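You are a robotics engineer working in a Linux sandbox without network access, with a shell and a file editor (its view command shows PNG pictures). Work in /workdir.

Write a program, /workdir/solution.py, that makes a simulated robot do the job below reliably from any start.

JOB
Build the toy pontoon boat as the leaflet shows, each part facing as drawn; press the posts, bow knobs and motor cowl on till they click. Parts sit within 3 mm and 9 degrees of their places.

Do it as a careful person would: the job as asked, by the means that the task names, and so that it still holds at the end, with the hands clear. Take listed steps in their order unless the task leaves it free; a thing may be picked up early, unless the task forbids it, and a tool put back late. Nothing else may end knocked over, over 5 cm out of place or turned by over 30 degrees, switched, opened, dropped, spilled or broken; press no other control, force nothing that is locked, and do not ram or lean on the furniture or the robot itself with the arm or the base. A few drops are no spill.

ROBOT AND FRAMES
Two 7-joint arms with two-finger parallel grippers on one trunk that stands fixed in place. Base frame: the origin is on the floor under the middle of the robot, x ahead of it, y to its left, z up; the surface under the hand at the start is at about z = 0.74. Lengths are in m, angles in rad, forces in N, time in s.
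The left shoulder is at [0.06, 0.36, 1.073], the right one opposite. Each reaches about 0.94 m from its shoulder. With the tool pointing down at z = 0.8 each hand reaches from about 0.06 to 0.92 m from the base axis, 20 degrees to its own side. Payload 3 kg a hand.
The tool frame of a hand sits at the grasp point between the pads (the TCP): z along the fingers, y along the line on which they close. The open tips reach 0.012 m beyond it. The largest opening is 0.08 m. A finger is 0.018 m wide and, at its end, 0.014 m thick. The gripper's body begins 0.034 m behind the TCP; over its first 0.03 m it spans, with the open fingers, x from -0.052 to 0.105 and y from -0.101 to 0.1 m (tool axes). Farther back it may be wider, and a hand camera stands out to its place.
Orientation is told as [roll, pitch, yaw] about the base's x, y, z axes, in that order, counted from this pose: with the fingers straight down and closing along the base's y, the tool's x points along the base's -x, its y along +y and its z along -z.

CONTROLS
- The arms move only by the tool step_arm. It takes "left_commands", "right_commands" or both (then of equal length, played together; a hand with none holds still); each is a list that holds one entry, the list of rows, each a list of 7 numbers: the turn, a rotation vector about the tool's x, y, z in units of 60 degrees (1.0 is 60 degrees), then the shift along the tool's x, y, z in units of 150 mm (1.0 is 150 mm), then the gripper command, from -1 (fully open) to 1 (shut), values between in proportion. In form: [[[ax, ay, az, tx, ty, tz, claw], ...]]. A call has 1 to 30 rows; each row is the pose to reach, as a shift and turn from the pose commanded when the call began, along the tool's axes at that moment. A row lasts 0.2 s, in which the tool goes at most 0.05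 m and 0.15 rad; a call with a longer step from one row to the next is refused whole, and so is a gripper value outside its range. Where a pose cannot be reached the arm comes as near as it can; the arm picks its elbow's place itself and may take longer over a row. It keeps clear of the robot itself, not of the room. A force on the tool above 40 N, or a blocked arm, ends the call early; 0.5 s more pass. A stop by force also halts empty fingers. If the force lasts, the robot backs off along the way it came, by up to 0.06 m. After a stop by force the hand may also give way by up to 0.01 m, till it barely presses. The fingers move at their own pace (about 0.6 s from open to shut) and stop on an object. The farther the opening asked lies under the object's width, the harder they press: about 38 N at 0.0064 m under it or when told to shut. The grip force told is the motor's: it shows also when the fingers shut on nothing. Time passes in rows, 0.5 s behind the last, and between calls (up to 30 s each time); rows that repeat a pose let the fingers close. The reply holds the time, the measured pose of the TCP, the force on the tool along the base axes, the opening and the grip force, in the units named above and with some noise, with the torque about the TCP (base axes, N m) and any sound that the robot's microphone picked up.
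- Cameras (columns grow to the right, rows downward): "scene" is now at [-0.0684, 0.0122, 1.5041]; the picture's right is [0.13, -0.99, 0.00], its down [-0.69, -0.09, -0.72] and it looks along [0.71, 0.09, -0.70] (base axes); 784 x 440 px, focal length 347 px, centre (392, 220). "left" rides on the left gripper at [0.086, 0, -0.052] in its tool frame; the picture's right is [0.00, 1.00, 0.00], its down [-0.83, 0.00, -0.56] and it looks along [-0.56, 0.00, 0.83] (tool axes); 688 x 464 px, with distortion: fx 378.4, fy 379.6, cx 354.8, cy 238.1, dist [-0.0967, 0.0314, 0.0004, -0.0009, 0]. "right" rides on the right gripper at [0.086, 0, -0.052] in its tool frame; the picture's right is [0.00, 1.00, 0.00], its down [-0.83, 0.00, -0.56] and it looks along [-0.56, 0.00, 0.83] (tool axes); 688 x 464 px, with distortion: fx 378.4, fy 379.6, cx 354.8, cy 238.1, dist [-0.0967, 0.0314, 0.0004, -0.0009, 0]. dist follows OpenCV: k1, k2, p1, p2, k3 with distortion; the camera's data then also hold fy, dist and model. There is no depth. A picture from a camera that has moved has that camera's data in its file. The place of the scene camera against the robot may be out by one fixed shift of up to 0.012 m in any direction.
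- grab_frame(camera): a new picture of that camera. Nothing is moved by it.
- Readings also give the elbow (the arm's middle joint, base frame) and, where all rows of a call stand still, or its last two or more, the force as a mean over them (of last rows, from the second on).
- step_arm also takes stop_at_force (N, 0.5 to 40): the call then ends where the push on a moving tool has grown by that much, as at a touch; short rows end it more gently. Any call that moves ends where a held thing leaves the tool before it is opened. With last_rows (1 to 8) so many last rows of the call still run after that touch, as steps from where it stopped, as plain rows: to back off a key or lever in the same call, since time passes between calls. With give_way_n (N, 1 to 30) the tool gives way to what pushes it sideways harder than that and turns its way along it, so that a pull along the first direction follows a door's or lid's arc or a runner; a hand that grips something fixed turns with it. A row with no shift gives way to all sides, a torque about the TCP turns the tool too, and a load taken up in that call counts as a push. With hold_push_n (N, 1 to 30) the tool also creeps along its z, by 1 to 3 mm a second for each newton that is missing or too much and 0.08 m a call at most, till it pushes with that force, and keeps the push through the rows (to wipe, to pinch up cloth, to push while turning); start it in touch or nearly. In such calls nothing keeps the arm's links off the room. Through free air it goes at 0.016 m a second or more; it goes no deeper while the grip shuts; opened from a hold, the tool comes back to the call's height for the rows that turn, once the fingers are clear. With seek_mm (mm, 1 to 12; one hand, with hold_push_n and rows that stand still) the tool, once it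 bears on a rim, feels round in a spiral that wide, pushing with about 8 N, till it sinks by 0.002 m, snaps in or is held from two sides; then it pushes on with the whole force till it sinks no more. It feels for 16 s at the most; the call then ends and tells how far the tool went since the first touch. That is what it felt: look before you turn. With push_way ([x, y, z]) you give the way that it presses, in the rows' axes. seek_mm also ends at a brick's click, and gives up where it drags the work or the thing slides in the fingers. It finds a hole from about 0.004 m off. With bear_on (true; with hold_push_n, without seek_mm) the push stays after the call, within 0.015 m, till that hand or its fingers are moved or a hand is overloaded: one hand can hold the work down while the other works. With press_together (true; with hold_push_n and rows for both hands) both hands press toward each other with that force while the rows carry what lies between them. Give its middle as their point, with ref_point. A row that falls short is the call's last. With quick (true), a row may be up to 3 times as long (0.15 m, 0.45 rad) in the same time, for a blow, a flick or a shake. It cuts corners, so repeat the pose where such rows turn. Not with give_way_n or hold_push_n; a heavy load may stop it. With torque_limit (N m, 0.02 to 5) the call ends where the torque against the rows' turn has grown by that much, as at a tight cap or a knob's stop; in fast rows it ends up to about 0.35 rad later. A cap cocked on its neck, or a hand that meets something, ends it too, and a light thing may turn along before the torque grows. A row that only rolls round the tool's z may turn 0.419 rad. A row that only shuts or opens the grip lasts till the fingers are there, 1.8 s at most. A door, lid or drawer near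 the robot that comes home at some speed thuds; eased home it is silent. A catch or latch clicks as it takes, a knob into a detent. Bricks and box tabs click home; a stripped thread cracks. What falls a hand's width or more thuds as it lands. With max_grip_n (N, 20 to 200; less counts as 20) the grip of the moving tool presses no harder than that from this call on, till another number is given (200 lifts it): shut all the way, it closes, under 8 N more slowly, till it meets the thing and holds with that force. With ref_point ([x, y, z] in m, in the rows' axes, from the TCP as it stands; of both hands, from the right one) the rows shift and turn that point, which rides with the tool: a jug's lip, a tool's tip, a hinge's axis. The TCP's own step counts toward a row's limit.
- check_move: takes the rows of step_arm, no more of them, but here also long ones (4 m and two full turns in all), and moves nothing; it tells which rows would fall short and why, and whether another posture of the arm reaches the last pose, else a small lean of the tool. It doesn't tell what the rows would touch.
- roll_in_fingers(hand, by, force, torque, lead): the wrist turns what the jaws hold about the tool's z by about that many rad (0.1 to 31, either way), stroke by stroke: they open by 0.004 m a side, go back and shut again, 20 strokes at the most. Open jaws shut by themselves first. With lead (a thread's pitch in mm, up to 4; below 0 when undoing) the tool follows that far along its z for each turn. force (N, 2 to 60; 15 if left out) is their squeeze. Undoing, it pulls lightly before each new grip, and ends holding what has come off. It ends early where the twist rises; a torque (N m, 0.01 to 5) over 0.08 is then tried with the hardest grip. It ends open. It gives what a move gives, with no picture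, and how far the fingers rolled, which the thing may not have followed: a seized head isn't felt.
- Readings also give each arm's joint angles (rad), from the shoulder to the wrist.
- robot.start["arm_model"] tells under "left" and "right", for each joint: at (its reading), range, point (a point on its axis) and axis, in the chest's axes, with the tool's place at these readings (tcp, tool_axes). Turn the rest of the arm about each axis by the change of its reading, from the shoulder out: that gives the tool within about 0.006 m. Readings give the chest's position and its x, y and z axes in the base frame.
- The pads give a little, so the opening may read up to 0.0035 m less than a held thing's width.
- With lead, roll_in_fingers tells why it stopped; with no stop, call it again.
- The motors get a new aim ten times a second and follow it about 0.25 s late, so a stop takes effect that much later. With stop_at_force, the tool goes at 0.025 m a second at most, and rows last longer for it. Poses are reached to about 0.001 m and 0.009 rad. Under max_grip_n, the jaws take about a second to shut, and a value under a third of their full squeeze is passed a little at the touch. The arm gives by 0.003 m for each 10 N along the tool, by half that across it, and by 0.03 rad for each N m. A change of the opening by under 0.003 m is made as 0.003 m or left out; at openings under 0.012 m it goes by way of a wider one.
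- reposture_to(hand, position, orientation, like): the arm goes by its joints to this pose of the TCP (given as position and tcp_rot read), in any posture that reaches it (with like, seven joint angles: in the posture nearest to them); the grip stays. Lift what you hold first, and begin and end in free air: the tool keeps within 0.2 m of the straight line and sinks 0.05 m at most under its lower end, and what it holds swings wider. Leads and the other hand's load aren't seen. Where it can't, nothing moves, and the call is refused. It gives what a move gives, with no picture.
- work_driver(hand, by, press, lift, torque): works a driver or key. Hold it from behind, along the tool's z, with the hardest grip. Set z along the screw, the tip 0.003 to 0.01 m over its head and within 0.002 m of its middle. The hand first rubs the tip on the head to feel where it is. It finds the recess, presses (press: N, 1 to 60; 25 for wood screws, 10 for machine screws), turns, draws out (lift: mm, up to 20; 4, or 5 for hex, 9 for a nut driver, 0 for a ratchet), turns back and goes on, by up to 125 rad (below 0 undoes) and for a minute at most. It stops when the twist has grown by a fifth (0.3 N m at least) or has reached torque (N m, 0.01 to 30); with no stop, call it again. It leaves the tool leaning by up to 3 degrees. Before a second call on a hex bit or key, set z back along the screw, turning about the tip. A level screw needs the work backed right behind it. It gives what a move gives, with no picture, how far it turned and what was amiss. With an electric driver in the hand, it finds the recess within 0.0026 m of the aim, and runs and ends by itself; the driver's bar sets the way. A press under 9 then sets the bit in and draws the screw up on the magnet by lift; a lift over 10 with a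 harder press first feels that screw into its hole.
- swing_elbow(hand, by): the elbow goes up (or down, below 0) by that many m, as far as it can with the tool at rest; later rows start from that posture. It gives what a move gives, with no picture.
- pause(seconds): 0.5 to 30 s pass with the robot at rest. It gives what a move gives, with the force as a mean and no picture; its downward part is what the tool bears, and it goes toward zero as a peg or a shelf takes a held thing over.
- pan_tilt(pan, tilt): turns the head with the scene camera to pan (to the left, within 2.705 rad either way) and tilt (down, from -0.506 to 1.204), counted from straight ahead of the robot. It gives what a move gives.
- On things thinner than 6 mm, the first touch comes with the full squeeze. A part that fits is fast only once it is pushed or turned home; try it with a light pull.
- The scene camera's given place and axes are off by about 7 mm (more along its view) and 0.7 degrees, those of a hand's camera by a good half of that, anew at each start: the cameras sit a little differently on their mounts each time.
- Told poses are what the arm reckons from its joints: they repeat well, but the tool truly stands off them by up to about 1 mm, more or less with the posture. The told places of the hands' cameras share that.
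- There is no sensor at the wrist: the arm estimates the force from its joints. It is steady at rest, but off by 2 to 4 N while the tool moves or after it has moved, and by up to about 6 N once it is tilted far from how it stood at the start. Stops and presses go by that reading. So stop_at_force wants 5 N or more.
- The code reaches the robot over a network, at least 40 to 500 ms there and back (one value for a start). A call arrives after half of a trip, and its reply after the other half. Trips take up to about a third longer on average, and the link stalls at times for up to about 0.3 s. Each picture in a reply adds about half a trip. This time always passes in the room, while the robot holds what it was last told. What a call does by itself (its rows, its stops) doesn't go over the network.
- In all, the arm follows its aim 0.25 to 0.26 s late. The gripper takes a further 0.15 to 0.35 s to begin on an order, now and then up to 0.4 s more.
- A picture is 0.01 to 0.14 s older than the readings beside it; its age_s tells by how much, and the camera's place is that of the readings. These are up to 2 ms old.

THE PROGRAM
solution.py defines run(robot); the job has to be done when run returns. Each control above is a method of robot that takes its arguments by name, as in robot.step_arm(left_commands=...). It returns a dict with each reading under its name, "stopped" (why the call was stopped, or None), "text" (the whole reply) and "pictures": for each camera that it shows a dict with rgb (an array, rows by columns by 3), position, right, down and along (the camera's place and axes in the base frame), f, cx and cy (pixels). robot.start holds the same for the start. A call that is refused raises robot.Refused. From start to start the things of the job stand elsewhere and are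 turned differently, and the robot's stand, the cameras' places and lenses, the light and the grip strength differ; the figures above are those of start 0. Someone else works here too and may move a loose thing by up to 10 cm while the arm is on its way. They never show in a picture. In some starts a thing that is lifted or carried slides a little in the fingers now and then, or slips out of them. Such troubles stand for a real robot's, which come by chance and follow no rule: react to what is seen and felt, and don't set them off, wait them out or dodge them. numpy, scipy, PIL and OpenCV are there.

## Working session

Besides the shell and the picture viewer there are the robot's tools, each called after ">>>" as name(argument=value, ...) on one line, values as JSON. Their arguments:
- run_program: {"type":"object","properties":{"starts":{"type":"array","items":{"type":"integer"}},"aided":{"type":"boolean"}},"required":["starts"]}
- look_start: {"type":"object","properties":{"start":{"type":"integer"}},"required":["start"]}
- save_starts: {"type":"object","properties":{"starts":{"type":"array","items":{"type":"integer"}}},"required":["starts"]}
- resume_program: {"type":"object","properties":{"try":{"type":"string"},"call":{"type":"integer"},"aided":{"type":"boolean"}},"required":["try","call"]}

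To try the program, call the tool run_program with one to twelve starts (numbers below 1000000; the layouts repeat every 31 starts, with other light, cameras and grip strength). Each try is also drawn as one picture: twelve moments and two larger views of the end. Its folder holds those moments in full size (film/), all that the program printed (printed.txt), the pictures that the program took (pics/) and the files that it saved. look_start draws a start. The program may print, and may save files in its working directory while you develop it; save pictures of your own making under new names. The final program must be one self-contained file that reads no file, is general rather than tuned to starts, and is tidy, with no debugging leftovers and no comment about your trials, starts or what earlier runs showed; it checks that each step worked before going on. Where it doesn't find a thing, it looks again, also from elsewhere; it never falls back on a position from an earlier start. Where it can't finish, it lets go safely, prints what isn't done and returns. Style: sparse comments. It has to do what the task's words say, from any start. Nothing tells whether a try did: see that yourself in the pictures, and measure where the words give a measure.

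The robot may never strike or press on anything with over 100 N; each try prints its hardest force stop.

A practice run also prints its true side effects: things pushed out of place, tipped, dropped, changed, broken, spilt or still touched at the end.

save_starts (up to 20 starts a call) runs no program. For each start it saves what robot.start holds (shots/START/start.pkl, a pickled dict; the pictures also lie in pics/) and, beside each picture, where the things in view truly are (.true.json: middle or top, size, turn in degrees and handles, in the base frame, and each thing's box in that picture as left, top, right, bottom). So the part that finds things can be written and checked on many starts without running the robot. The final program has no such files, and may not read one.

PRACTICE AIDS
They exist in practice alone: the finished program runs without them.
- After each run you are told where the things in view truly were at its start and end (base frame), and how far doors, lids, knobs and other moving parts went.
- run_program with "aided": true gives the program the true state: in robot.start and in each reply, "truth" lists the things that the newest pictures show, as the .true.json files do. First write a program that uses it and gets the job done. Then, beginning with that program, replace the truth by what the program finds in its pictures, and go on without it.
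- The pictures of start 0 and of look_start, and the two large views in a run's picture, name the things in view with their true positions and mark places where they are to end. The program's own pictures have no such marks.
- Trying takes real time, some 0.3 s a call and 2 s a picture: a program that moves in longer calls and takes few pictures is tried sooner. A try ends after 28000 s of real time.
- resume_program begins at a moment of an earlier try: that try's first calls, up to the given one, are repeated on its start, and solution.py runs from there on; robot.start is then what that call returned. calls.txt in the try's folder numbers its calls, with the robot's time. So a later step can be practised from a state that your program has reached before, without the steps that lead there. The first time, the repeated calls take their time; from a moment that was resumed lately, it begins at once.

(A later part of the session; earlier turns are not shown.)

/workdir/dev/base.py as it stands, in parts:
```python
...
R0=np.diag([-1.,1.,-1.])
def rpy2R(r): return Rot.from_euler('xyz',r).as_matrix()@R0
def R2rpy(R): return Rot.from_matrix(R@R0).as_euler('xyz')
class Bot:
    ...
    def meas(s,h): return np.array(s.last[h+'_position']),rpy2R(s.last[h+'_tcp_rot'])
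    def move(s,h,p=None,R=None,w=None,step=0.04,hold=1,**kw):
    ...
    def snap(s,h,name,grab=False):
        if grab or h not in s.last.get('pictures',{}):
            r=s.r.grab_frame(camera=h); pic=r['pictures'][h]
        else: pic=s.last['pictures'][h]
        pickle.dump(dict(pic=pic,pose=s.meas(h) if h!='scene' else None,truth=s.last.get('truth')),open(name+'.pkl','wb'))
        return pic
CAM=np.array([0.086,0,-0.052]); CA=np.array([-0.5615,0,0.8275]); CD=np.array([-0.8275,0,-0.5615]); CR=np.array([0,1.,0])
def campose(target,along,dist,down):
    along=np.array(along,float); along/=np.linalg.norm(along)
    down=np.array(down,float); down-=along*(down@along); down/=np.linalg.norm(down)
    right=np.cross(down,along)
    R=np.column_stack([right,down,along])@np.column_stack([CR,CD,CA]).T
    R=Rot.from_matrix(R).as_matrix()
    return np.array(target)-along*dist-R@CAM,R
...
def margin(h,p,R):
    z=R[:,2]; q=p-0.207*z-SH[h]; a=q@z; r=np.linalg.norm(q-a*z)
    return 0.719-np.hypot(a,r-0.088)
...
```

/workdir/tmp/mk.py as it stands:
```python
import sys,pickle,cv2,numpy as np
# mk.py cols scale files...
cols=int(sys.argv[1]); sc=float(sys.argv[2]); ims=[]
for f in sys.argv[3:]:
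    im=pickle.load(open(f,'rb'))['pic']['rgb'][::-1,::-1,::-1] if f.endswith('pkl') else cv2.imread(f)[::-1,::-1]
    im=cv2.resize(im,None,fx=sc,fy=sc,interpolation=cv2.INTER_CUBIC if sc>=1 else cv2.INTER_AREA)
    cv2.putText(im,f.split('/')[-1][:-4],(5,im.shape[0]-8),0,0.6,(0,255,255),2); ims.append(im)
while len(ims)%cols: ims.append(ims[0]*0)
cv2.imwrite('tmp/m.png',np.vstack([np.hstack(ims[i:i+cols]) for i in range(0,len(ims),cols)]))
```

View /workdir/tmp/m.png

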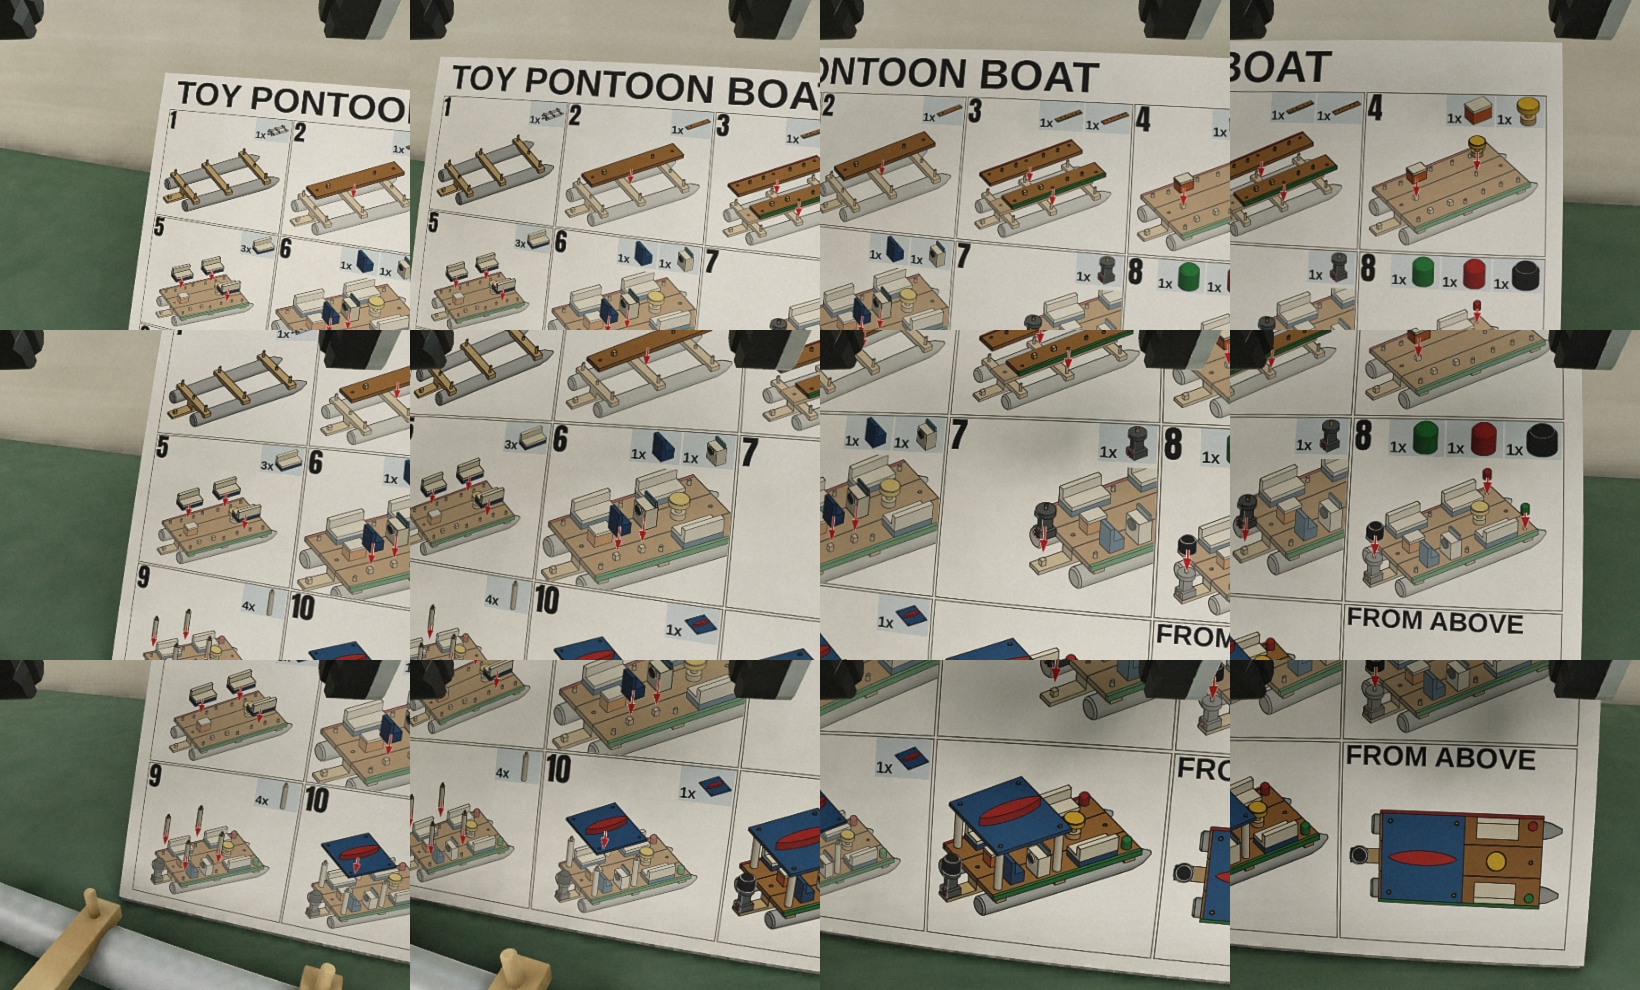

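```bash
cd /workdir; python3 - <<'E'
exec(open('/workdir/dev/base.py').read())
def crop(k,u,x0,y0,x1,y1):
    im=pickle.load(open(f'/workdir/runs/006_start4/leaf_{k}_{u}.pkl','rb'))['pic']['rgb'][::-1,::-1,::-1][70:400,130:540]
    im=im[y0:y1,x0:x1]; im=np.clip(im*1.3,0,255).astype(np.uint8)
    return cv2.resize(im,(720,540),interpolation=cv2.INTER_CUBIC)
ims=[crop(0,2,135,95,315,230),crop(0,3,135,110,315,245),crop(1,1,0,100,160,220),crop(1,1,125,110,325,260),crop(1,2,170,120,340,248),crop(1,3,120,125,320,275)]
cv2.imwrite('/workdir/tmp/m.png',np.vstack([np.hstack(ims[i:i+2]) for i in (0,2,4)]))
E
```

```text
(no output)
```

View /workdir/tmp/m.png

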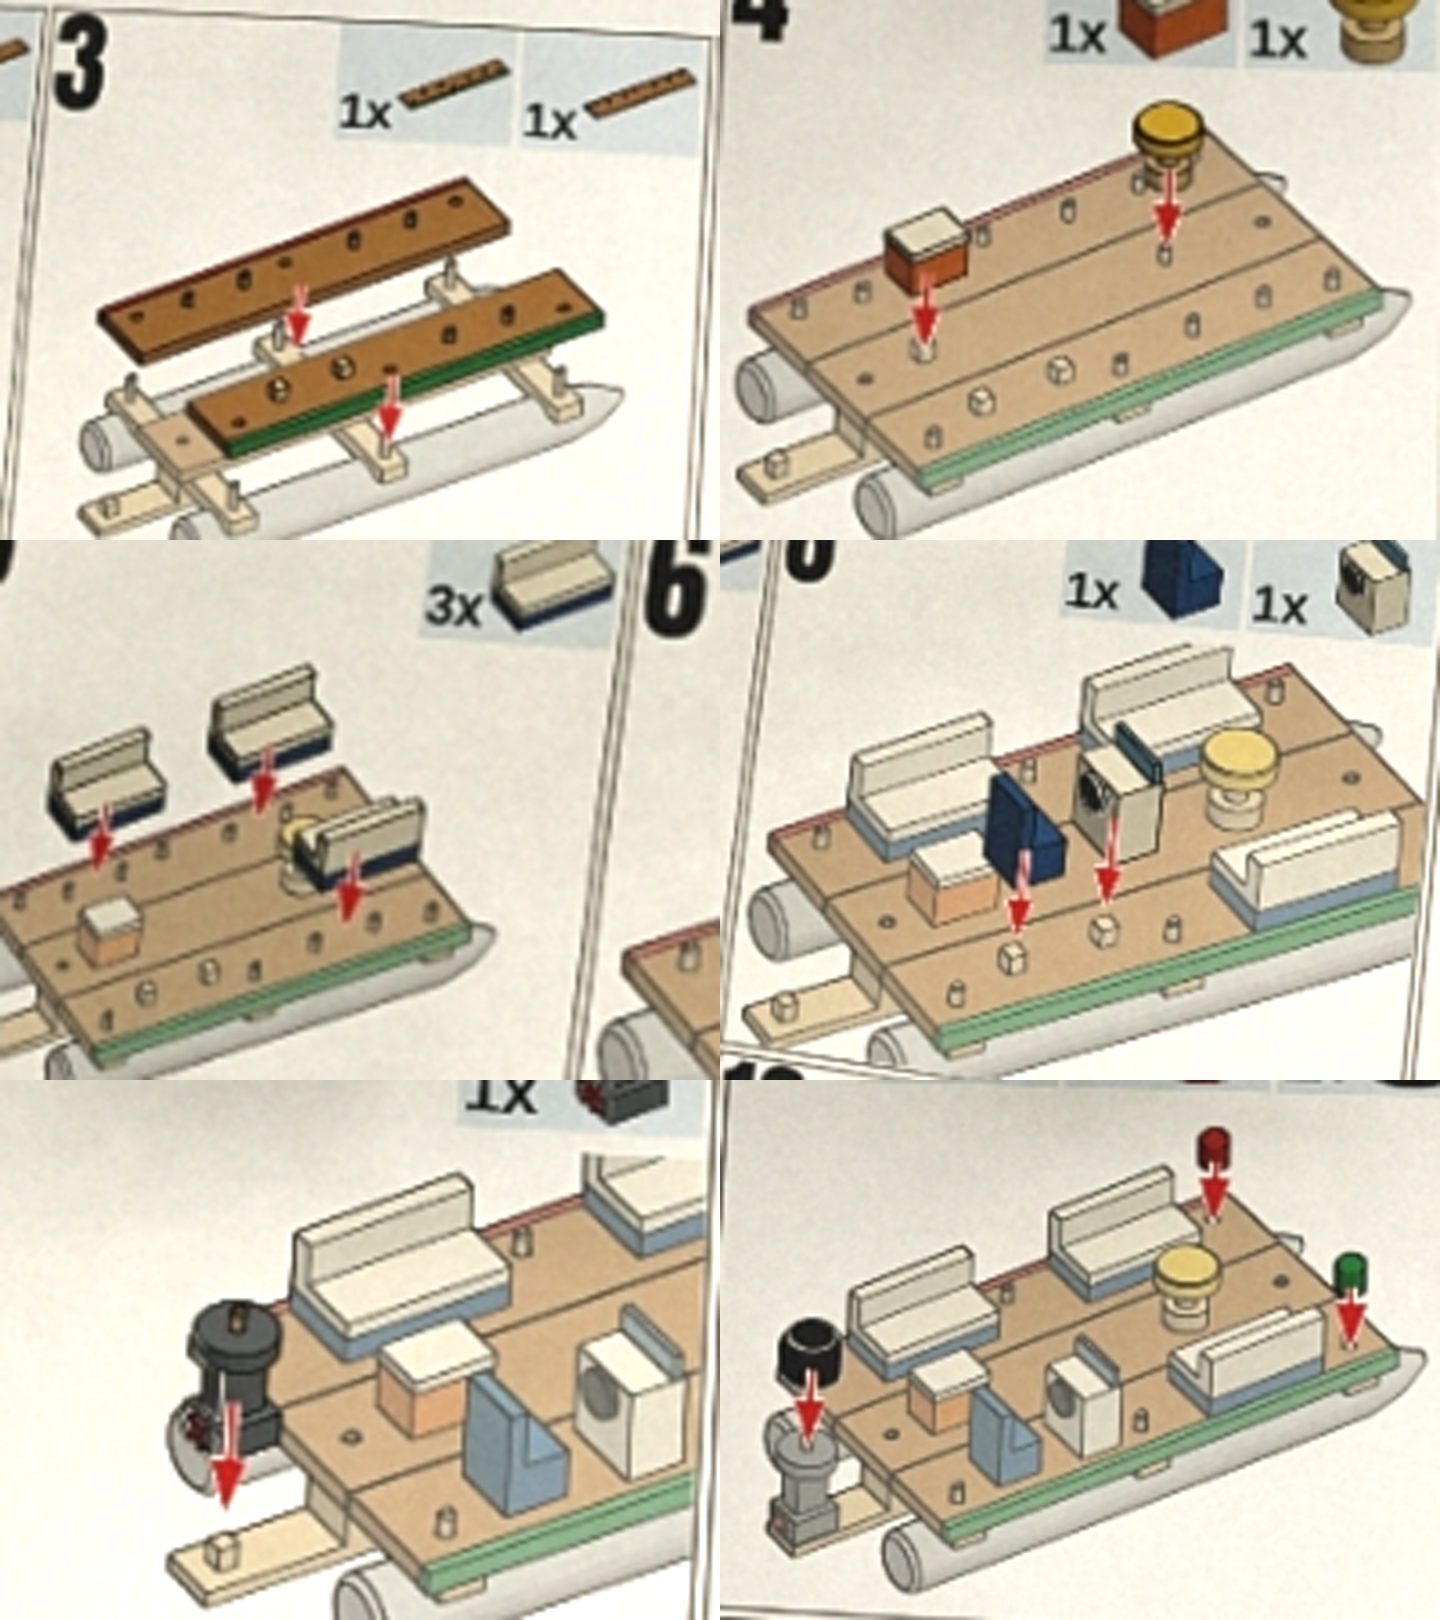

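```bash
cd /workdir
cat > dev/ex4.py <<'E'
def run(robot):
    np.set_printoptions(precision=4,suppress=True)
    b=Bot(robot); h='left'
    T={t['name']:t for t in robot.start['truth']}
    b.move('right',[0.5,-0.5,1.05])
    def view(name,tgt,dist,yaw,tilt=0):
        # camera axis on tgt; tool yaw, tilt about the tool's y
        R=rpy2R([0,-np.radians(tilt),np.radians(yaw)])
        p=np.array(tgt)-R@CA*dist-R@CAM
        if margin(h,p,R)<0.003 or p[2]<0.79: print('skip',name,p); return
        if p[2]<0.87 or b.p[h][2]<0.87:
            b.move(h,[*b.p[h][:2],max(0.88,b.p[h][2])]); b.move(h,[*p[:2],max(0.88,p[2])],R)
        b.move(h,p,R,hold=2); b.snap(h,name)
    c=np.array(T['boat canopy']['centre'])
    for i,(yaw,tilt) in enumerate([(0,0),(0,-34),(60,-10),(-60,-10),(-120,-25),(-180,-10)]): view(f'can{i}',c,0.24,yaw,tilt)
    for nm,k in (('middle plank','mid'),('green edged plank','grn'),('red edged plank','red')):
        t=T[nm]; a=np.radians(t['yaw']); u=np.array([np.cos(a),np.sin(a),0]); c=np.array(t['centre'])
        view(k+'0',c,0.2,t['yaw']-90,-20); view(k+'1',c-u*0.07,0.14,t['yaw']-90,0); view(k+'2',c-u*0.07,0.14,t['yaw'],0); view(k+'3',c+u*0.07,0.14,t['yaw'],0)
    t=T['boat hull']; a=np.radians(t['yaw']); u=np.array([np.cos(a),np.sin(a),0]); c=np.array(t['centre'])
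    view('hull0',c,0.27,0,-5); view('hull1',c-u*0.1,0.18,0,0); view('hull2',c,0.2,-10,10); view('hull3',c+u*0.1,0.21,-20,12)
    view('hull4',c-u*0.1,0.18,-70,0); view('hull5',c,0.22,-60,10);view('hull6',c-u*0.1,0.19,0,-20)
    c=np.array([0.59,0.06,0.78])
    view('rack0',c,0.23,0,0); view('rack1',c,0.23,0,20); view('rack2',c,0.21,-90,0); view('rack3',c,0.21,0,-25); view('rack4',c,0.21,-170,-10)
    b.move(h,[0.55,0.3,1.05],rpy2R([0,0,-1]))
E
cat dev/base.py dev/ex4.py > solution.py
```

```text
(no output)
```

>>> run_program(starts=[7], aided=true)

```text
start 7: the program ran to its end; ended at 142 s after 90 calls; force stops 0; side effects: none; picture: runs/007_start7/film.png
truly, at the start (base frame, m): boat hull middle [0.784, 0.138, 0.768], turned -88.0 degrees; middle plank middle [0.713, 0.395, 0.749], turned 1.0 degrees; red edged plank middle [0.75, 0.62, 0.749], turned 28.0 degrees; green edged plank middle [0.739, 0.47, 0.749], turned 0.0 degrees; toy bench middle [0.687, -0.118, 0.757], turned -100.0 degrees; toy bench middle [0.769, -0.089, 0.757], turned -81.0 degrees; toy bench middle [0.846, -0.128, 0.757], turned -84.0 degrees; helm console middle [0.896, -0.222, 0.763], turned -117.0 degrees; helm chair middle [0.755, -0.235, 0.761], turned -84.0 degrees; toy table middle [0.662, -0.215, 0.756], turned -87.0 degrees; toy cooler middle [0.858, -0.307, 0.752], turned -65.0 degrees; toy outboard middle [0.756, -0.313, 0.768], turned -91.0 degrees; boat canopy middle [0.614, 0.273, 0.75], turned -4.0 degrees; motor cowl middle [0.679, -0.288, 0.752], turned -67.0 degrees; red bow knob middle [0.654, -0.016, 0.748], turned -53.0 degrees; green bow knob middle [0.543, -0.194, 0.748], turned -122.0 degrees
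truly, at the end (base frame, m): boat hull middle [0.784, 0.138, 0.768], turned -88.0 degrees; middle plank middle [0.713, 0.395, 0.749], turned 1.0 degrees; red edged plank middle [0.75, 0.62, 0.749], turned 28.0 degrees; green edged plank middle [0.739, 0.47, 0.749], turned 0.0 degrees; toy bench middle [0.687, -0.118, 0.757], turned -100.0 degrees; toy bench middle [0.769, -0.089, 0.757], turned -81.0 degrees; toy bench middle [0.846, -0.128, 0.757], turned -84.0 degrees; helm console middle [0.896, -0.222, 0.763], turned -117.0 degrees; helm chair middle [0.755, -0.235, 0.761], turned -84.0 degrees; toy table middle [0.662, -0.215, 0.756], turned -87.0 degrees; toy cooler middle [0.858, -0.307, 0.752], turned -65.0 degrees; toy outboard middle [0.756, -0.313, 0.768], turned -91.0 degrees; boat canopy middle [0.614, 0.273, 0.75], turned -4.0 degrees; motor cowl middle [0.679, -0.288, 0.752], turned -67.0 degrees; red bow knob middle [0.654, -0.016, 0.748], turned -53.0 degrees; green bow knob middle [0.543, -0.194, 0.748], turned -122.0 degrees
skip red3 [0.8183 0.6563 0.8128]
skip hull6 [0.7971 0.2379 0.874 ]
```

```bash
cd /workdir; R=runs/007_start7; python3 tmp/mk.py 3 0.85 $R/{can3,mid0,grn0,red0,grn1,grn3,hull0,hull1,hull3,hull4,rack1,rack2}.pkl
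```

```text
(no output)
```

View /workdir/tmp/m.png

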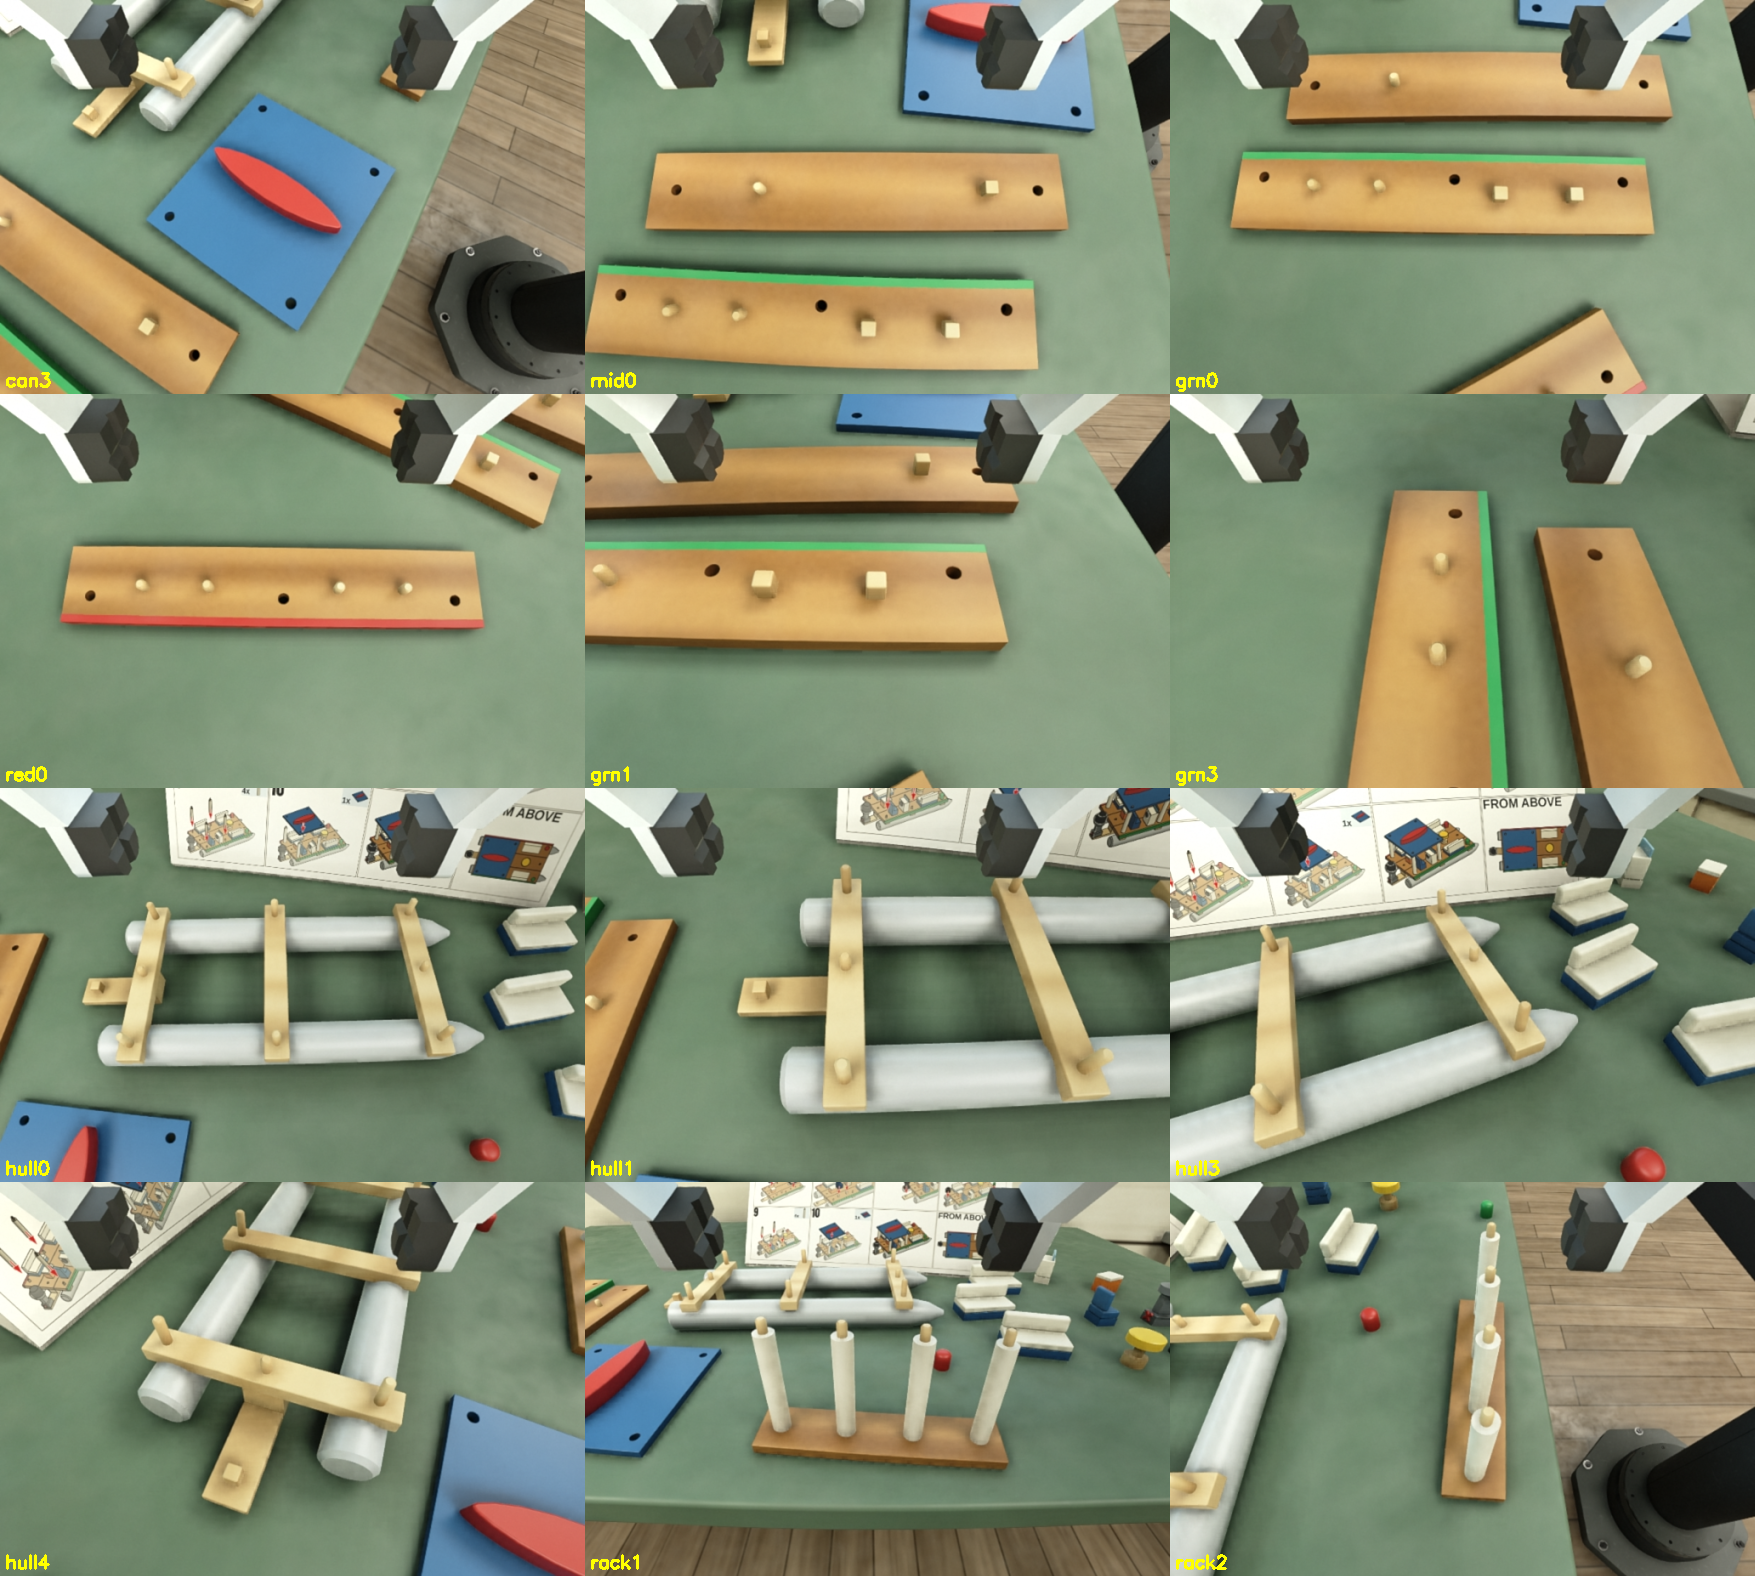

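```bash
cd /workdir; python3 - <<'E'
import pickle,cv2,numpy as np,glob
for s in sorted(int(x.split('/')[1]) for x in glob.glob('shots/*')):
    P=pickle.load(open(f'shots/{s}/start.pkl','rb'))['pictures']; o=[]
    for h in ('left','right'):
        g=P[h]['rgb'].astype(float).mean(2); m=np.hypot(*np.gradient(g)); m2=np.hypot(*np.gradient(cv2.GaussianBlur(g,(0,0),2)))
        k=m2>np.percentile(m2,98)
        n=np.median(np.abs(g-cv2.GaussianBlur(g,(0,0),1.5)))
        o.append(f"{h} sharp {np.percentile(m,99.5)/np.percentile(m2,99.5):.2f} noise {n:.2f} f {P[h]['f']} k1 {P[h]['dist'][0]} med {np.median(P[h]['rgb'][:300].reshape(-1,3),0)}")
    print(s,*o)
E
```

```text
0 left sharp 2.03 noise 0.91 f 378.4 k1 -0.0967 med [102. 109.  80.] right sharp 2.59 noise 0.78 f 378.4 k1 -0.0967 med [ 86. 100.  76.]
1 left sharp 2.75 noise 0.90 f 378.4 k1 -0.0967 med [127. 137. 109.] right sharp 2.21 noise 0.77 f 378.4 k1 -0.0967 med [116. 122. 100.]
2 left sharp 1.84 noise 1.15 f 378.4 k1 -0.0967 med [133. 133. 101.] right sharp 2.46 noise 1.47 f 378.4 k1 -0.0967 med [108. 130. 111.]
3 left sharp 1.96 noise 1.19 f 378.4 k1 -0.0967 med [123. 134. 111.] right sharp 1.99 noise 0.60 f 378.4 k1 -0.0967 med [122. 144. 118.]
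4 left sharp 2.18 noise 1.01 f 378.4 k1 -0.0967 med [106. 112.  95.] right sharp 2.63 noise 1.25 f 378.4 k1 -0.0967 med [ 90. 106.  85.]
5 left sharp 2.05 noise 1.21 f 378.4 k1 -0.0967 med [84. 93. 72.] right sharp 1.85 noise 1.02 f 378.4 k1 -0.0967 med [ 93. 104.  81.]
6 left sharp 2.78 noise 0.86 f 378.4 k1 -0.0967 med [115. 112.  87.] right sharp 2.34 noise 0.80 f 378.4 k1 -0.0967 med [ 93. 102.  78.]
7 left sharp 2.44 noise 0.68 f 378.4 k1 -0.0967 med [122. 143. 115.] right sharp 2.24 noise 1.05 f 378.4 k1 -0.0967 med [124. 137. 112.]
8 left sharp 2.10 noise 1.33 f 378.4 k1 -0.0967 med [137. 136. 109.] right sharp 2.02 noise 0.92 f 378.4 k1 -0.0967 med [ 98. 114.  92.]
9 left sharp 2.63 noise 1.57 f 378.4 k1 -0.0967 med [ 99. 112.  97.] right sharp 2.04 noise 0.82 f 378.4 k1 -0.0967 med [ 96. 117. 100.]
10 left sharp 2.38 noise 1.18 f 378.4 k1 -0.0967 med [124. 115.  89.] right sharp 2.16 noise 0.61 f 378.4 k1 -0.0967 med [103. 115.  91.]
11 left sharp 2.17 noise 1.29 f 378.4 k1 -0.0967 med [145. 177. 165.] right sharp 2.27 noise 1.90 f 378.4 k1 -0.0967 med [138. 144. 125.]
31 left sharp 2.08 noise 1.01 f 378.4 k1 -0.0967 med [121. 109.  89.] right sharp 1.91 noise 0.81 f 378.4 k1 -0.0967 med [115. 138. 123.]
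32 left sharp 2.66 noise 1.10 f 378.4 k1 -0.0967 med [108. 107.  81.] right sharp 2.14 noise 1.62 f 378.4 k1 -0.0967 med [ 99. 116.  91.]
33 left sharp 2.33 noise 1.28 f 378.4 k1 -0.0967 med [110. 120. 101.] right sharp 2.52 noise 0.65 f 378.4 k1 -0.0967 med [102. 121.  98.]
34 left sharp 1.89 noise 0.79 f 378.4 k1 -0.0967 med [145. 163. 135.] right sharp 2.86 noise 0.81 f 378.4 k1 -0.0967 med [142. 152. 125.]
35 left sharp 1.85 noise 0.75 f 378.4 k1 -0.0967 med [112. 131. 110.] right sharp 2.53 noise 0.90 f 378.4 k1 -0.0967 med [116. 134. 109.]
40 left sharp 1.79 noise 0.92 f 378.4 k1 -0.0967 med [94. 96. 75.] right sharp 2.62 noise 1.68 f 378.4 k1 -0.0967 med [ 87. 102.  79.]
62 left sharp 2.61 noise 1.64 f 378.4 k1 -0.0967 med [108. 115.  91.] right sharp 2.19 noise 0.91 f 378.4 k1 -0.0967 med [116. 127. 107.]
71 left sharp 1.87 noise 1.48 f 378.4 k1 -0.0967 med [124. 116.  96.] right sharp 2.11 noise 0.66 f 378.4 k1 -0.0967 med [140. 163. 144.]
```

```bash
cd /workdir; cat > dev/ex5.py <<'E'
def run(robot):
    np.set_printoptions(precision=4,suppress=True)
    b=Bot(robot); h='right'
    T={}
    for t in robot.start['truth']: T.setdefault(t['name'],t)
    print([(k,v['centre']) for k,v in T.items()])
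    b.move('left',[0.40,0.16,0.98],rpy2R([0,-np.radians(75),-np.radians(75)]))
    def go(p,R):
        b.move(h,[*b.p[h][:2],max(0.87,b.p[h][2])]); b.move(h,[*p[:2],max(0.87,p[2])],R); b.move(h,p,R,hold=2,step=0.02)
    def view(name,tgt,dist,yaw,tilt=0):
        R=rpy2R([0,-np.radians(tilt),np.radians(yaw)])
        p=np.array(tgt)-R@CA*dist-R@CAM
        if margin(h,p,R)<0.003 or p[2]<0.785: print('skip',name,p); return
        b.move(h,p,R,hold=2); b.snap(h,name)
    S=np.array([0.62,-0.37])
    for nm,k,gz in (('toy bench','bench',0.756),('toy table','table',0.767),('motor cowl','cowl',0.755),('toy outboard','motor',0.782),('helm chair','chair',0.757),('helm console','console',0.762),('toy cooler','cooler',0.755),('green bow knob','knob',0.754)):
        t=T[nm]; c=np.array(t['centre']); yaw=np.radians(t['yaw']+90) if k not in('table','cowl','knob') else 0
        R=rpy2R([0,0,yaw]); w0=min(0.08,t['size'][0]+0.022)
        b.move(h,w=w0); go([c[0],c[1],gz],R); b.move(h,w=0,hold=5,max_grip_n=30); print(k,b.last['right_width'],b.last['right_grasp_force']); b.snap(h,k+'_held')
        b.move(h,[c[0],c[1],0.9])
        b.move(h,[0.5,-0.05,0.96],R0)
        b.move(h,[0.5,-0.05,0.96],rpy2R([np.radians(60),0,0]))
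        tgt=b.p[h]+b.R[h][:,2]*(gz-0.74)
        if k=='bench':
            p,Rl=campose(tgt,[0,-1,-0.05],0.16,[0,0,1]); print(p,R2rpy(Rl)); b.move('left',p,Rl,hold=3)
        b.snap('left',k+'_under',grab=True); pickle.dump(b.meas(h),open(k+'_rpose.pkl','wb'))
        b.move(h,[0.5,-0.15,0.95],R0)
        go([*S,gz+0.0005],R0); b.move(h,w=w0,hold=4); b.move(h,[*S,0.83]); b.move(h,w=0.08)
        c2=[*S,c[2]]
        for i,(y,ti,d) in enumerate([(-100,15,0.16),(-45,-15,0.14),(0,15,0.16),(45,0,0.14),(90,15,0.16),(135,-25,0.14),(180,10,0.16)]): view(f'{k}{i}',c2,d,y,ti)
        b.move(h,[*S,0.87],rpy2R([0,0,1.5]))
        b.move(h,w=w0); go([*S,gz],R0); b.move(h,w=0,hold=5); go([c[0],c[1],gz+0.0005],R); b.move(h,w=w0,hold=4); b.move(h,[c[0],c[1],0.87])
E
cat dev/base.py dev/ex5.py > solution.py
```

```text
(no output)
```

>>> run_program(starts=[4], aided=true)

```text
start 4: the program ran to its end; ended at 640 s after 338 calls; force stops 5, the hardest at 89 N; side effects: none; picture: runs/008_start4/film.png
truly, at the start (base frame, m): boat hull middle [0.784, 0.121, 0.768], turned -92.0 degrees; middle plank middle [0.67, 0.353, 0.749], turned 0.0 degrees; red edged plank middle [0.772, 0.619, 0.749], turned -12.0 degrees; green edged plank middle [0.712, 0.475, 0.749], turned 0.0 degrees; toy bench middle [0.649, -0.113, 0.757], turned -84.0 degrees; toy bench middle [0.753, -0.129, 0.757], turned -77.0 degrees; toy bench middle [0.826, -0.106, 0.757], turned -78.0 degrees; helm console middle [0.824, -0.215, 0.763], turned -100.0 degrees; helm chair middle [0.743, -0.207, 0.761], turned -90.0 degrees; toy table middle [0.665, -0.242, 0.756], turned -108.0 degrees; toy cooler middle [0.843, -0.271, 0.752], turned -62.0 degrees; toy outboard middle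 [0.771, -0.284, 0.768], turned -78.0 degrees; boat canopy middle [0.601, 0.218, 0.75], turned -5.0 degrees; motor cowl middle [0.578, -0.238, 0.752], turned -122.0 degrees; red bow knob middle [0.582, -0.111, 0.748], turned -79.0 degrees; green bow knob middle [0.637, -0.192, 0.748], turned -111.0 degrees
truly, at the end (base frame, m): boat hull middle [0.784, 0.121, 0.768], turned -92.0 degrees; middle plank middle [0.67, 0.353, 0.749], turned 0.0 degrees; red edged plank middle [0.772, 0.619, 0.749], turned -12.0 degrees; green edged plank middle [0.712, 0.475, 0.749], turned 0.0 degrees; toy bench middle [0.649, -0.113, 0.757], turned -85.0 degrees; toy bench middle [0.753, -0.129, 0.757], turned -77.0 degrees; toy bench middle [0.826, -0.106, 0.757], turned -78.0 degrees; helm console middle [0.833, -0.191, 0.752], turned -94.0 degrees; helm chair middle [0.743, -0.208, 0.761], turned -90.0 degrees; toy table middle [0.667, -0.242, 0.756], turned -107.0 degrees; toy cooler middle [0.843, -0.271, 0.752], turned -62.0 degrees; toy outboard middle [0.771, -0.282, 0.768], turned -78.0 degrees; boat canopy middle [0.601, 0.218, 0.75], turned -5.0 degrees; motor cowl middle [0.576, -0.239, 0.752], turned -122.0 degrees; red bow knob middle [0.582, -0.111, 0.748], turned -79.0 degrees; green bow knob middle [0.638, -0.191, 0.748], turned -111.0 degrees
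[('boat hull', [0.784, 0.121, 0.768]), ('middle plank', [0.67, 0.353, 0.749]), ('red edged plank', [0.772, 0.619, 0.749]), ('green edged plank', [0.712, 0.475, 0.749]), ('toy bench', [0.649, -0.113, 0.757]), ('helm console', [0.824, -0.215, 0.763]), ('helm chair', [0.743, -0.207, 0.761]), ('toy table', [0.665, -0.242, 0.756]), ('toy cooler', [0.843, -0.271, 0.752]), ('toy outboard', [0.771, -0.284, 0.768]), ('boat canopy', [0.601, 0.218, 0.75]), ('motor cowl', [0.578, -0.238, 0.752]), ('red bow knob', [0.582, -0.111, 0.748]), ('green bow knob', [0.637, -0.192, 0.748])]
bench 0.0656 31.3
[0.5    0.0304 0.9973] [-0.     -0.9247 -1.5708]
table 0.0309 29.6
stopped stopped in row 8 (left hand): the force on the tool passed its limit at 49 N (the readings are from after the stop) (hand on the other arm); the commanded pose is now the measured one
cowl 0.0299 29.5
stopped stopped in row 7 (left hand): the force on the tool passed its limit at 42 N (the readings are from after the stop) (hand on the other arm); the commanded pose is now the measured one
motor 0.0289 29.0
stopped stopped in row 11 (left hand): the force on the tool passed its limit at 89 N (the readings are from after the stop); the commanded pose is now the measured one
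short [ 0.0027 -0.0031 -0.0009]
chair 0.0238 30.8
stopped stopped in row 9 (left hand): the force on the tool passed its limit at 56 N (the readings are from after the stop) (hand on the other arm); the commanded pose is now the measured one
console 0.0252 30.1
stopped stopped in row 11 (left hand): the force on the tool passed its limit at 78 N (the readings are from after the stop) (hand on the other arm); the commanded pose is now the measured one
short [ 0.0097 -0.0067 -0.0033]
cooler 0.033 30.0
knob 0.0136 27.3
```

```bash
cd /workdir; python3 - <<'E'
exec(open('/workdir/dev/base.py').read())
rows=[]
import os
for k in 'bench table cowl motor chair console cooler knob'.split():
    r=[]
    for n in [k+str(i) for i in range(7)]+[k+'_under']:
        f=f'runs/008_start4/{n}.pkl'
        if not os.path.exists(f): r.append(np.zeros((220,220,3),np.uint8)); continue
        im=pickle.load(open(f,'rb'))['pic']['rgb'][::-1,::-1,::-1]
        s=105 if k=='bench' or 'under' in n else 85 if k in('motor','console','chair') else 65
        r.append(cv2.resize(im[225-s:225+s,333-s:333+s],(220,220),interpolation=cv2.INTER_CUBIC))
    rows.append(np.hstack(r))
cv2.imwrite('tmp/m.png',np.clip(np.vstack(rows)*1.2,0,255).astype(np.uint8))
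E
```

```text
(no output)
```

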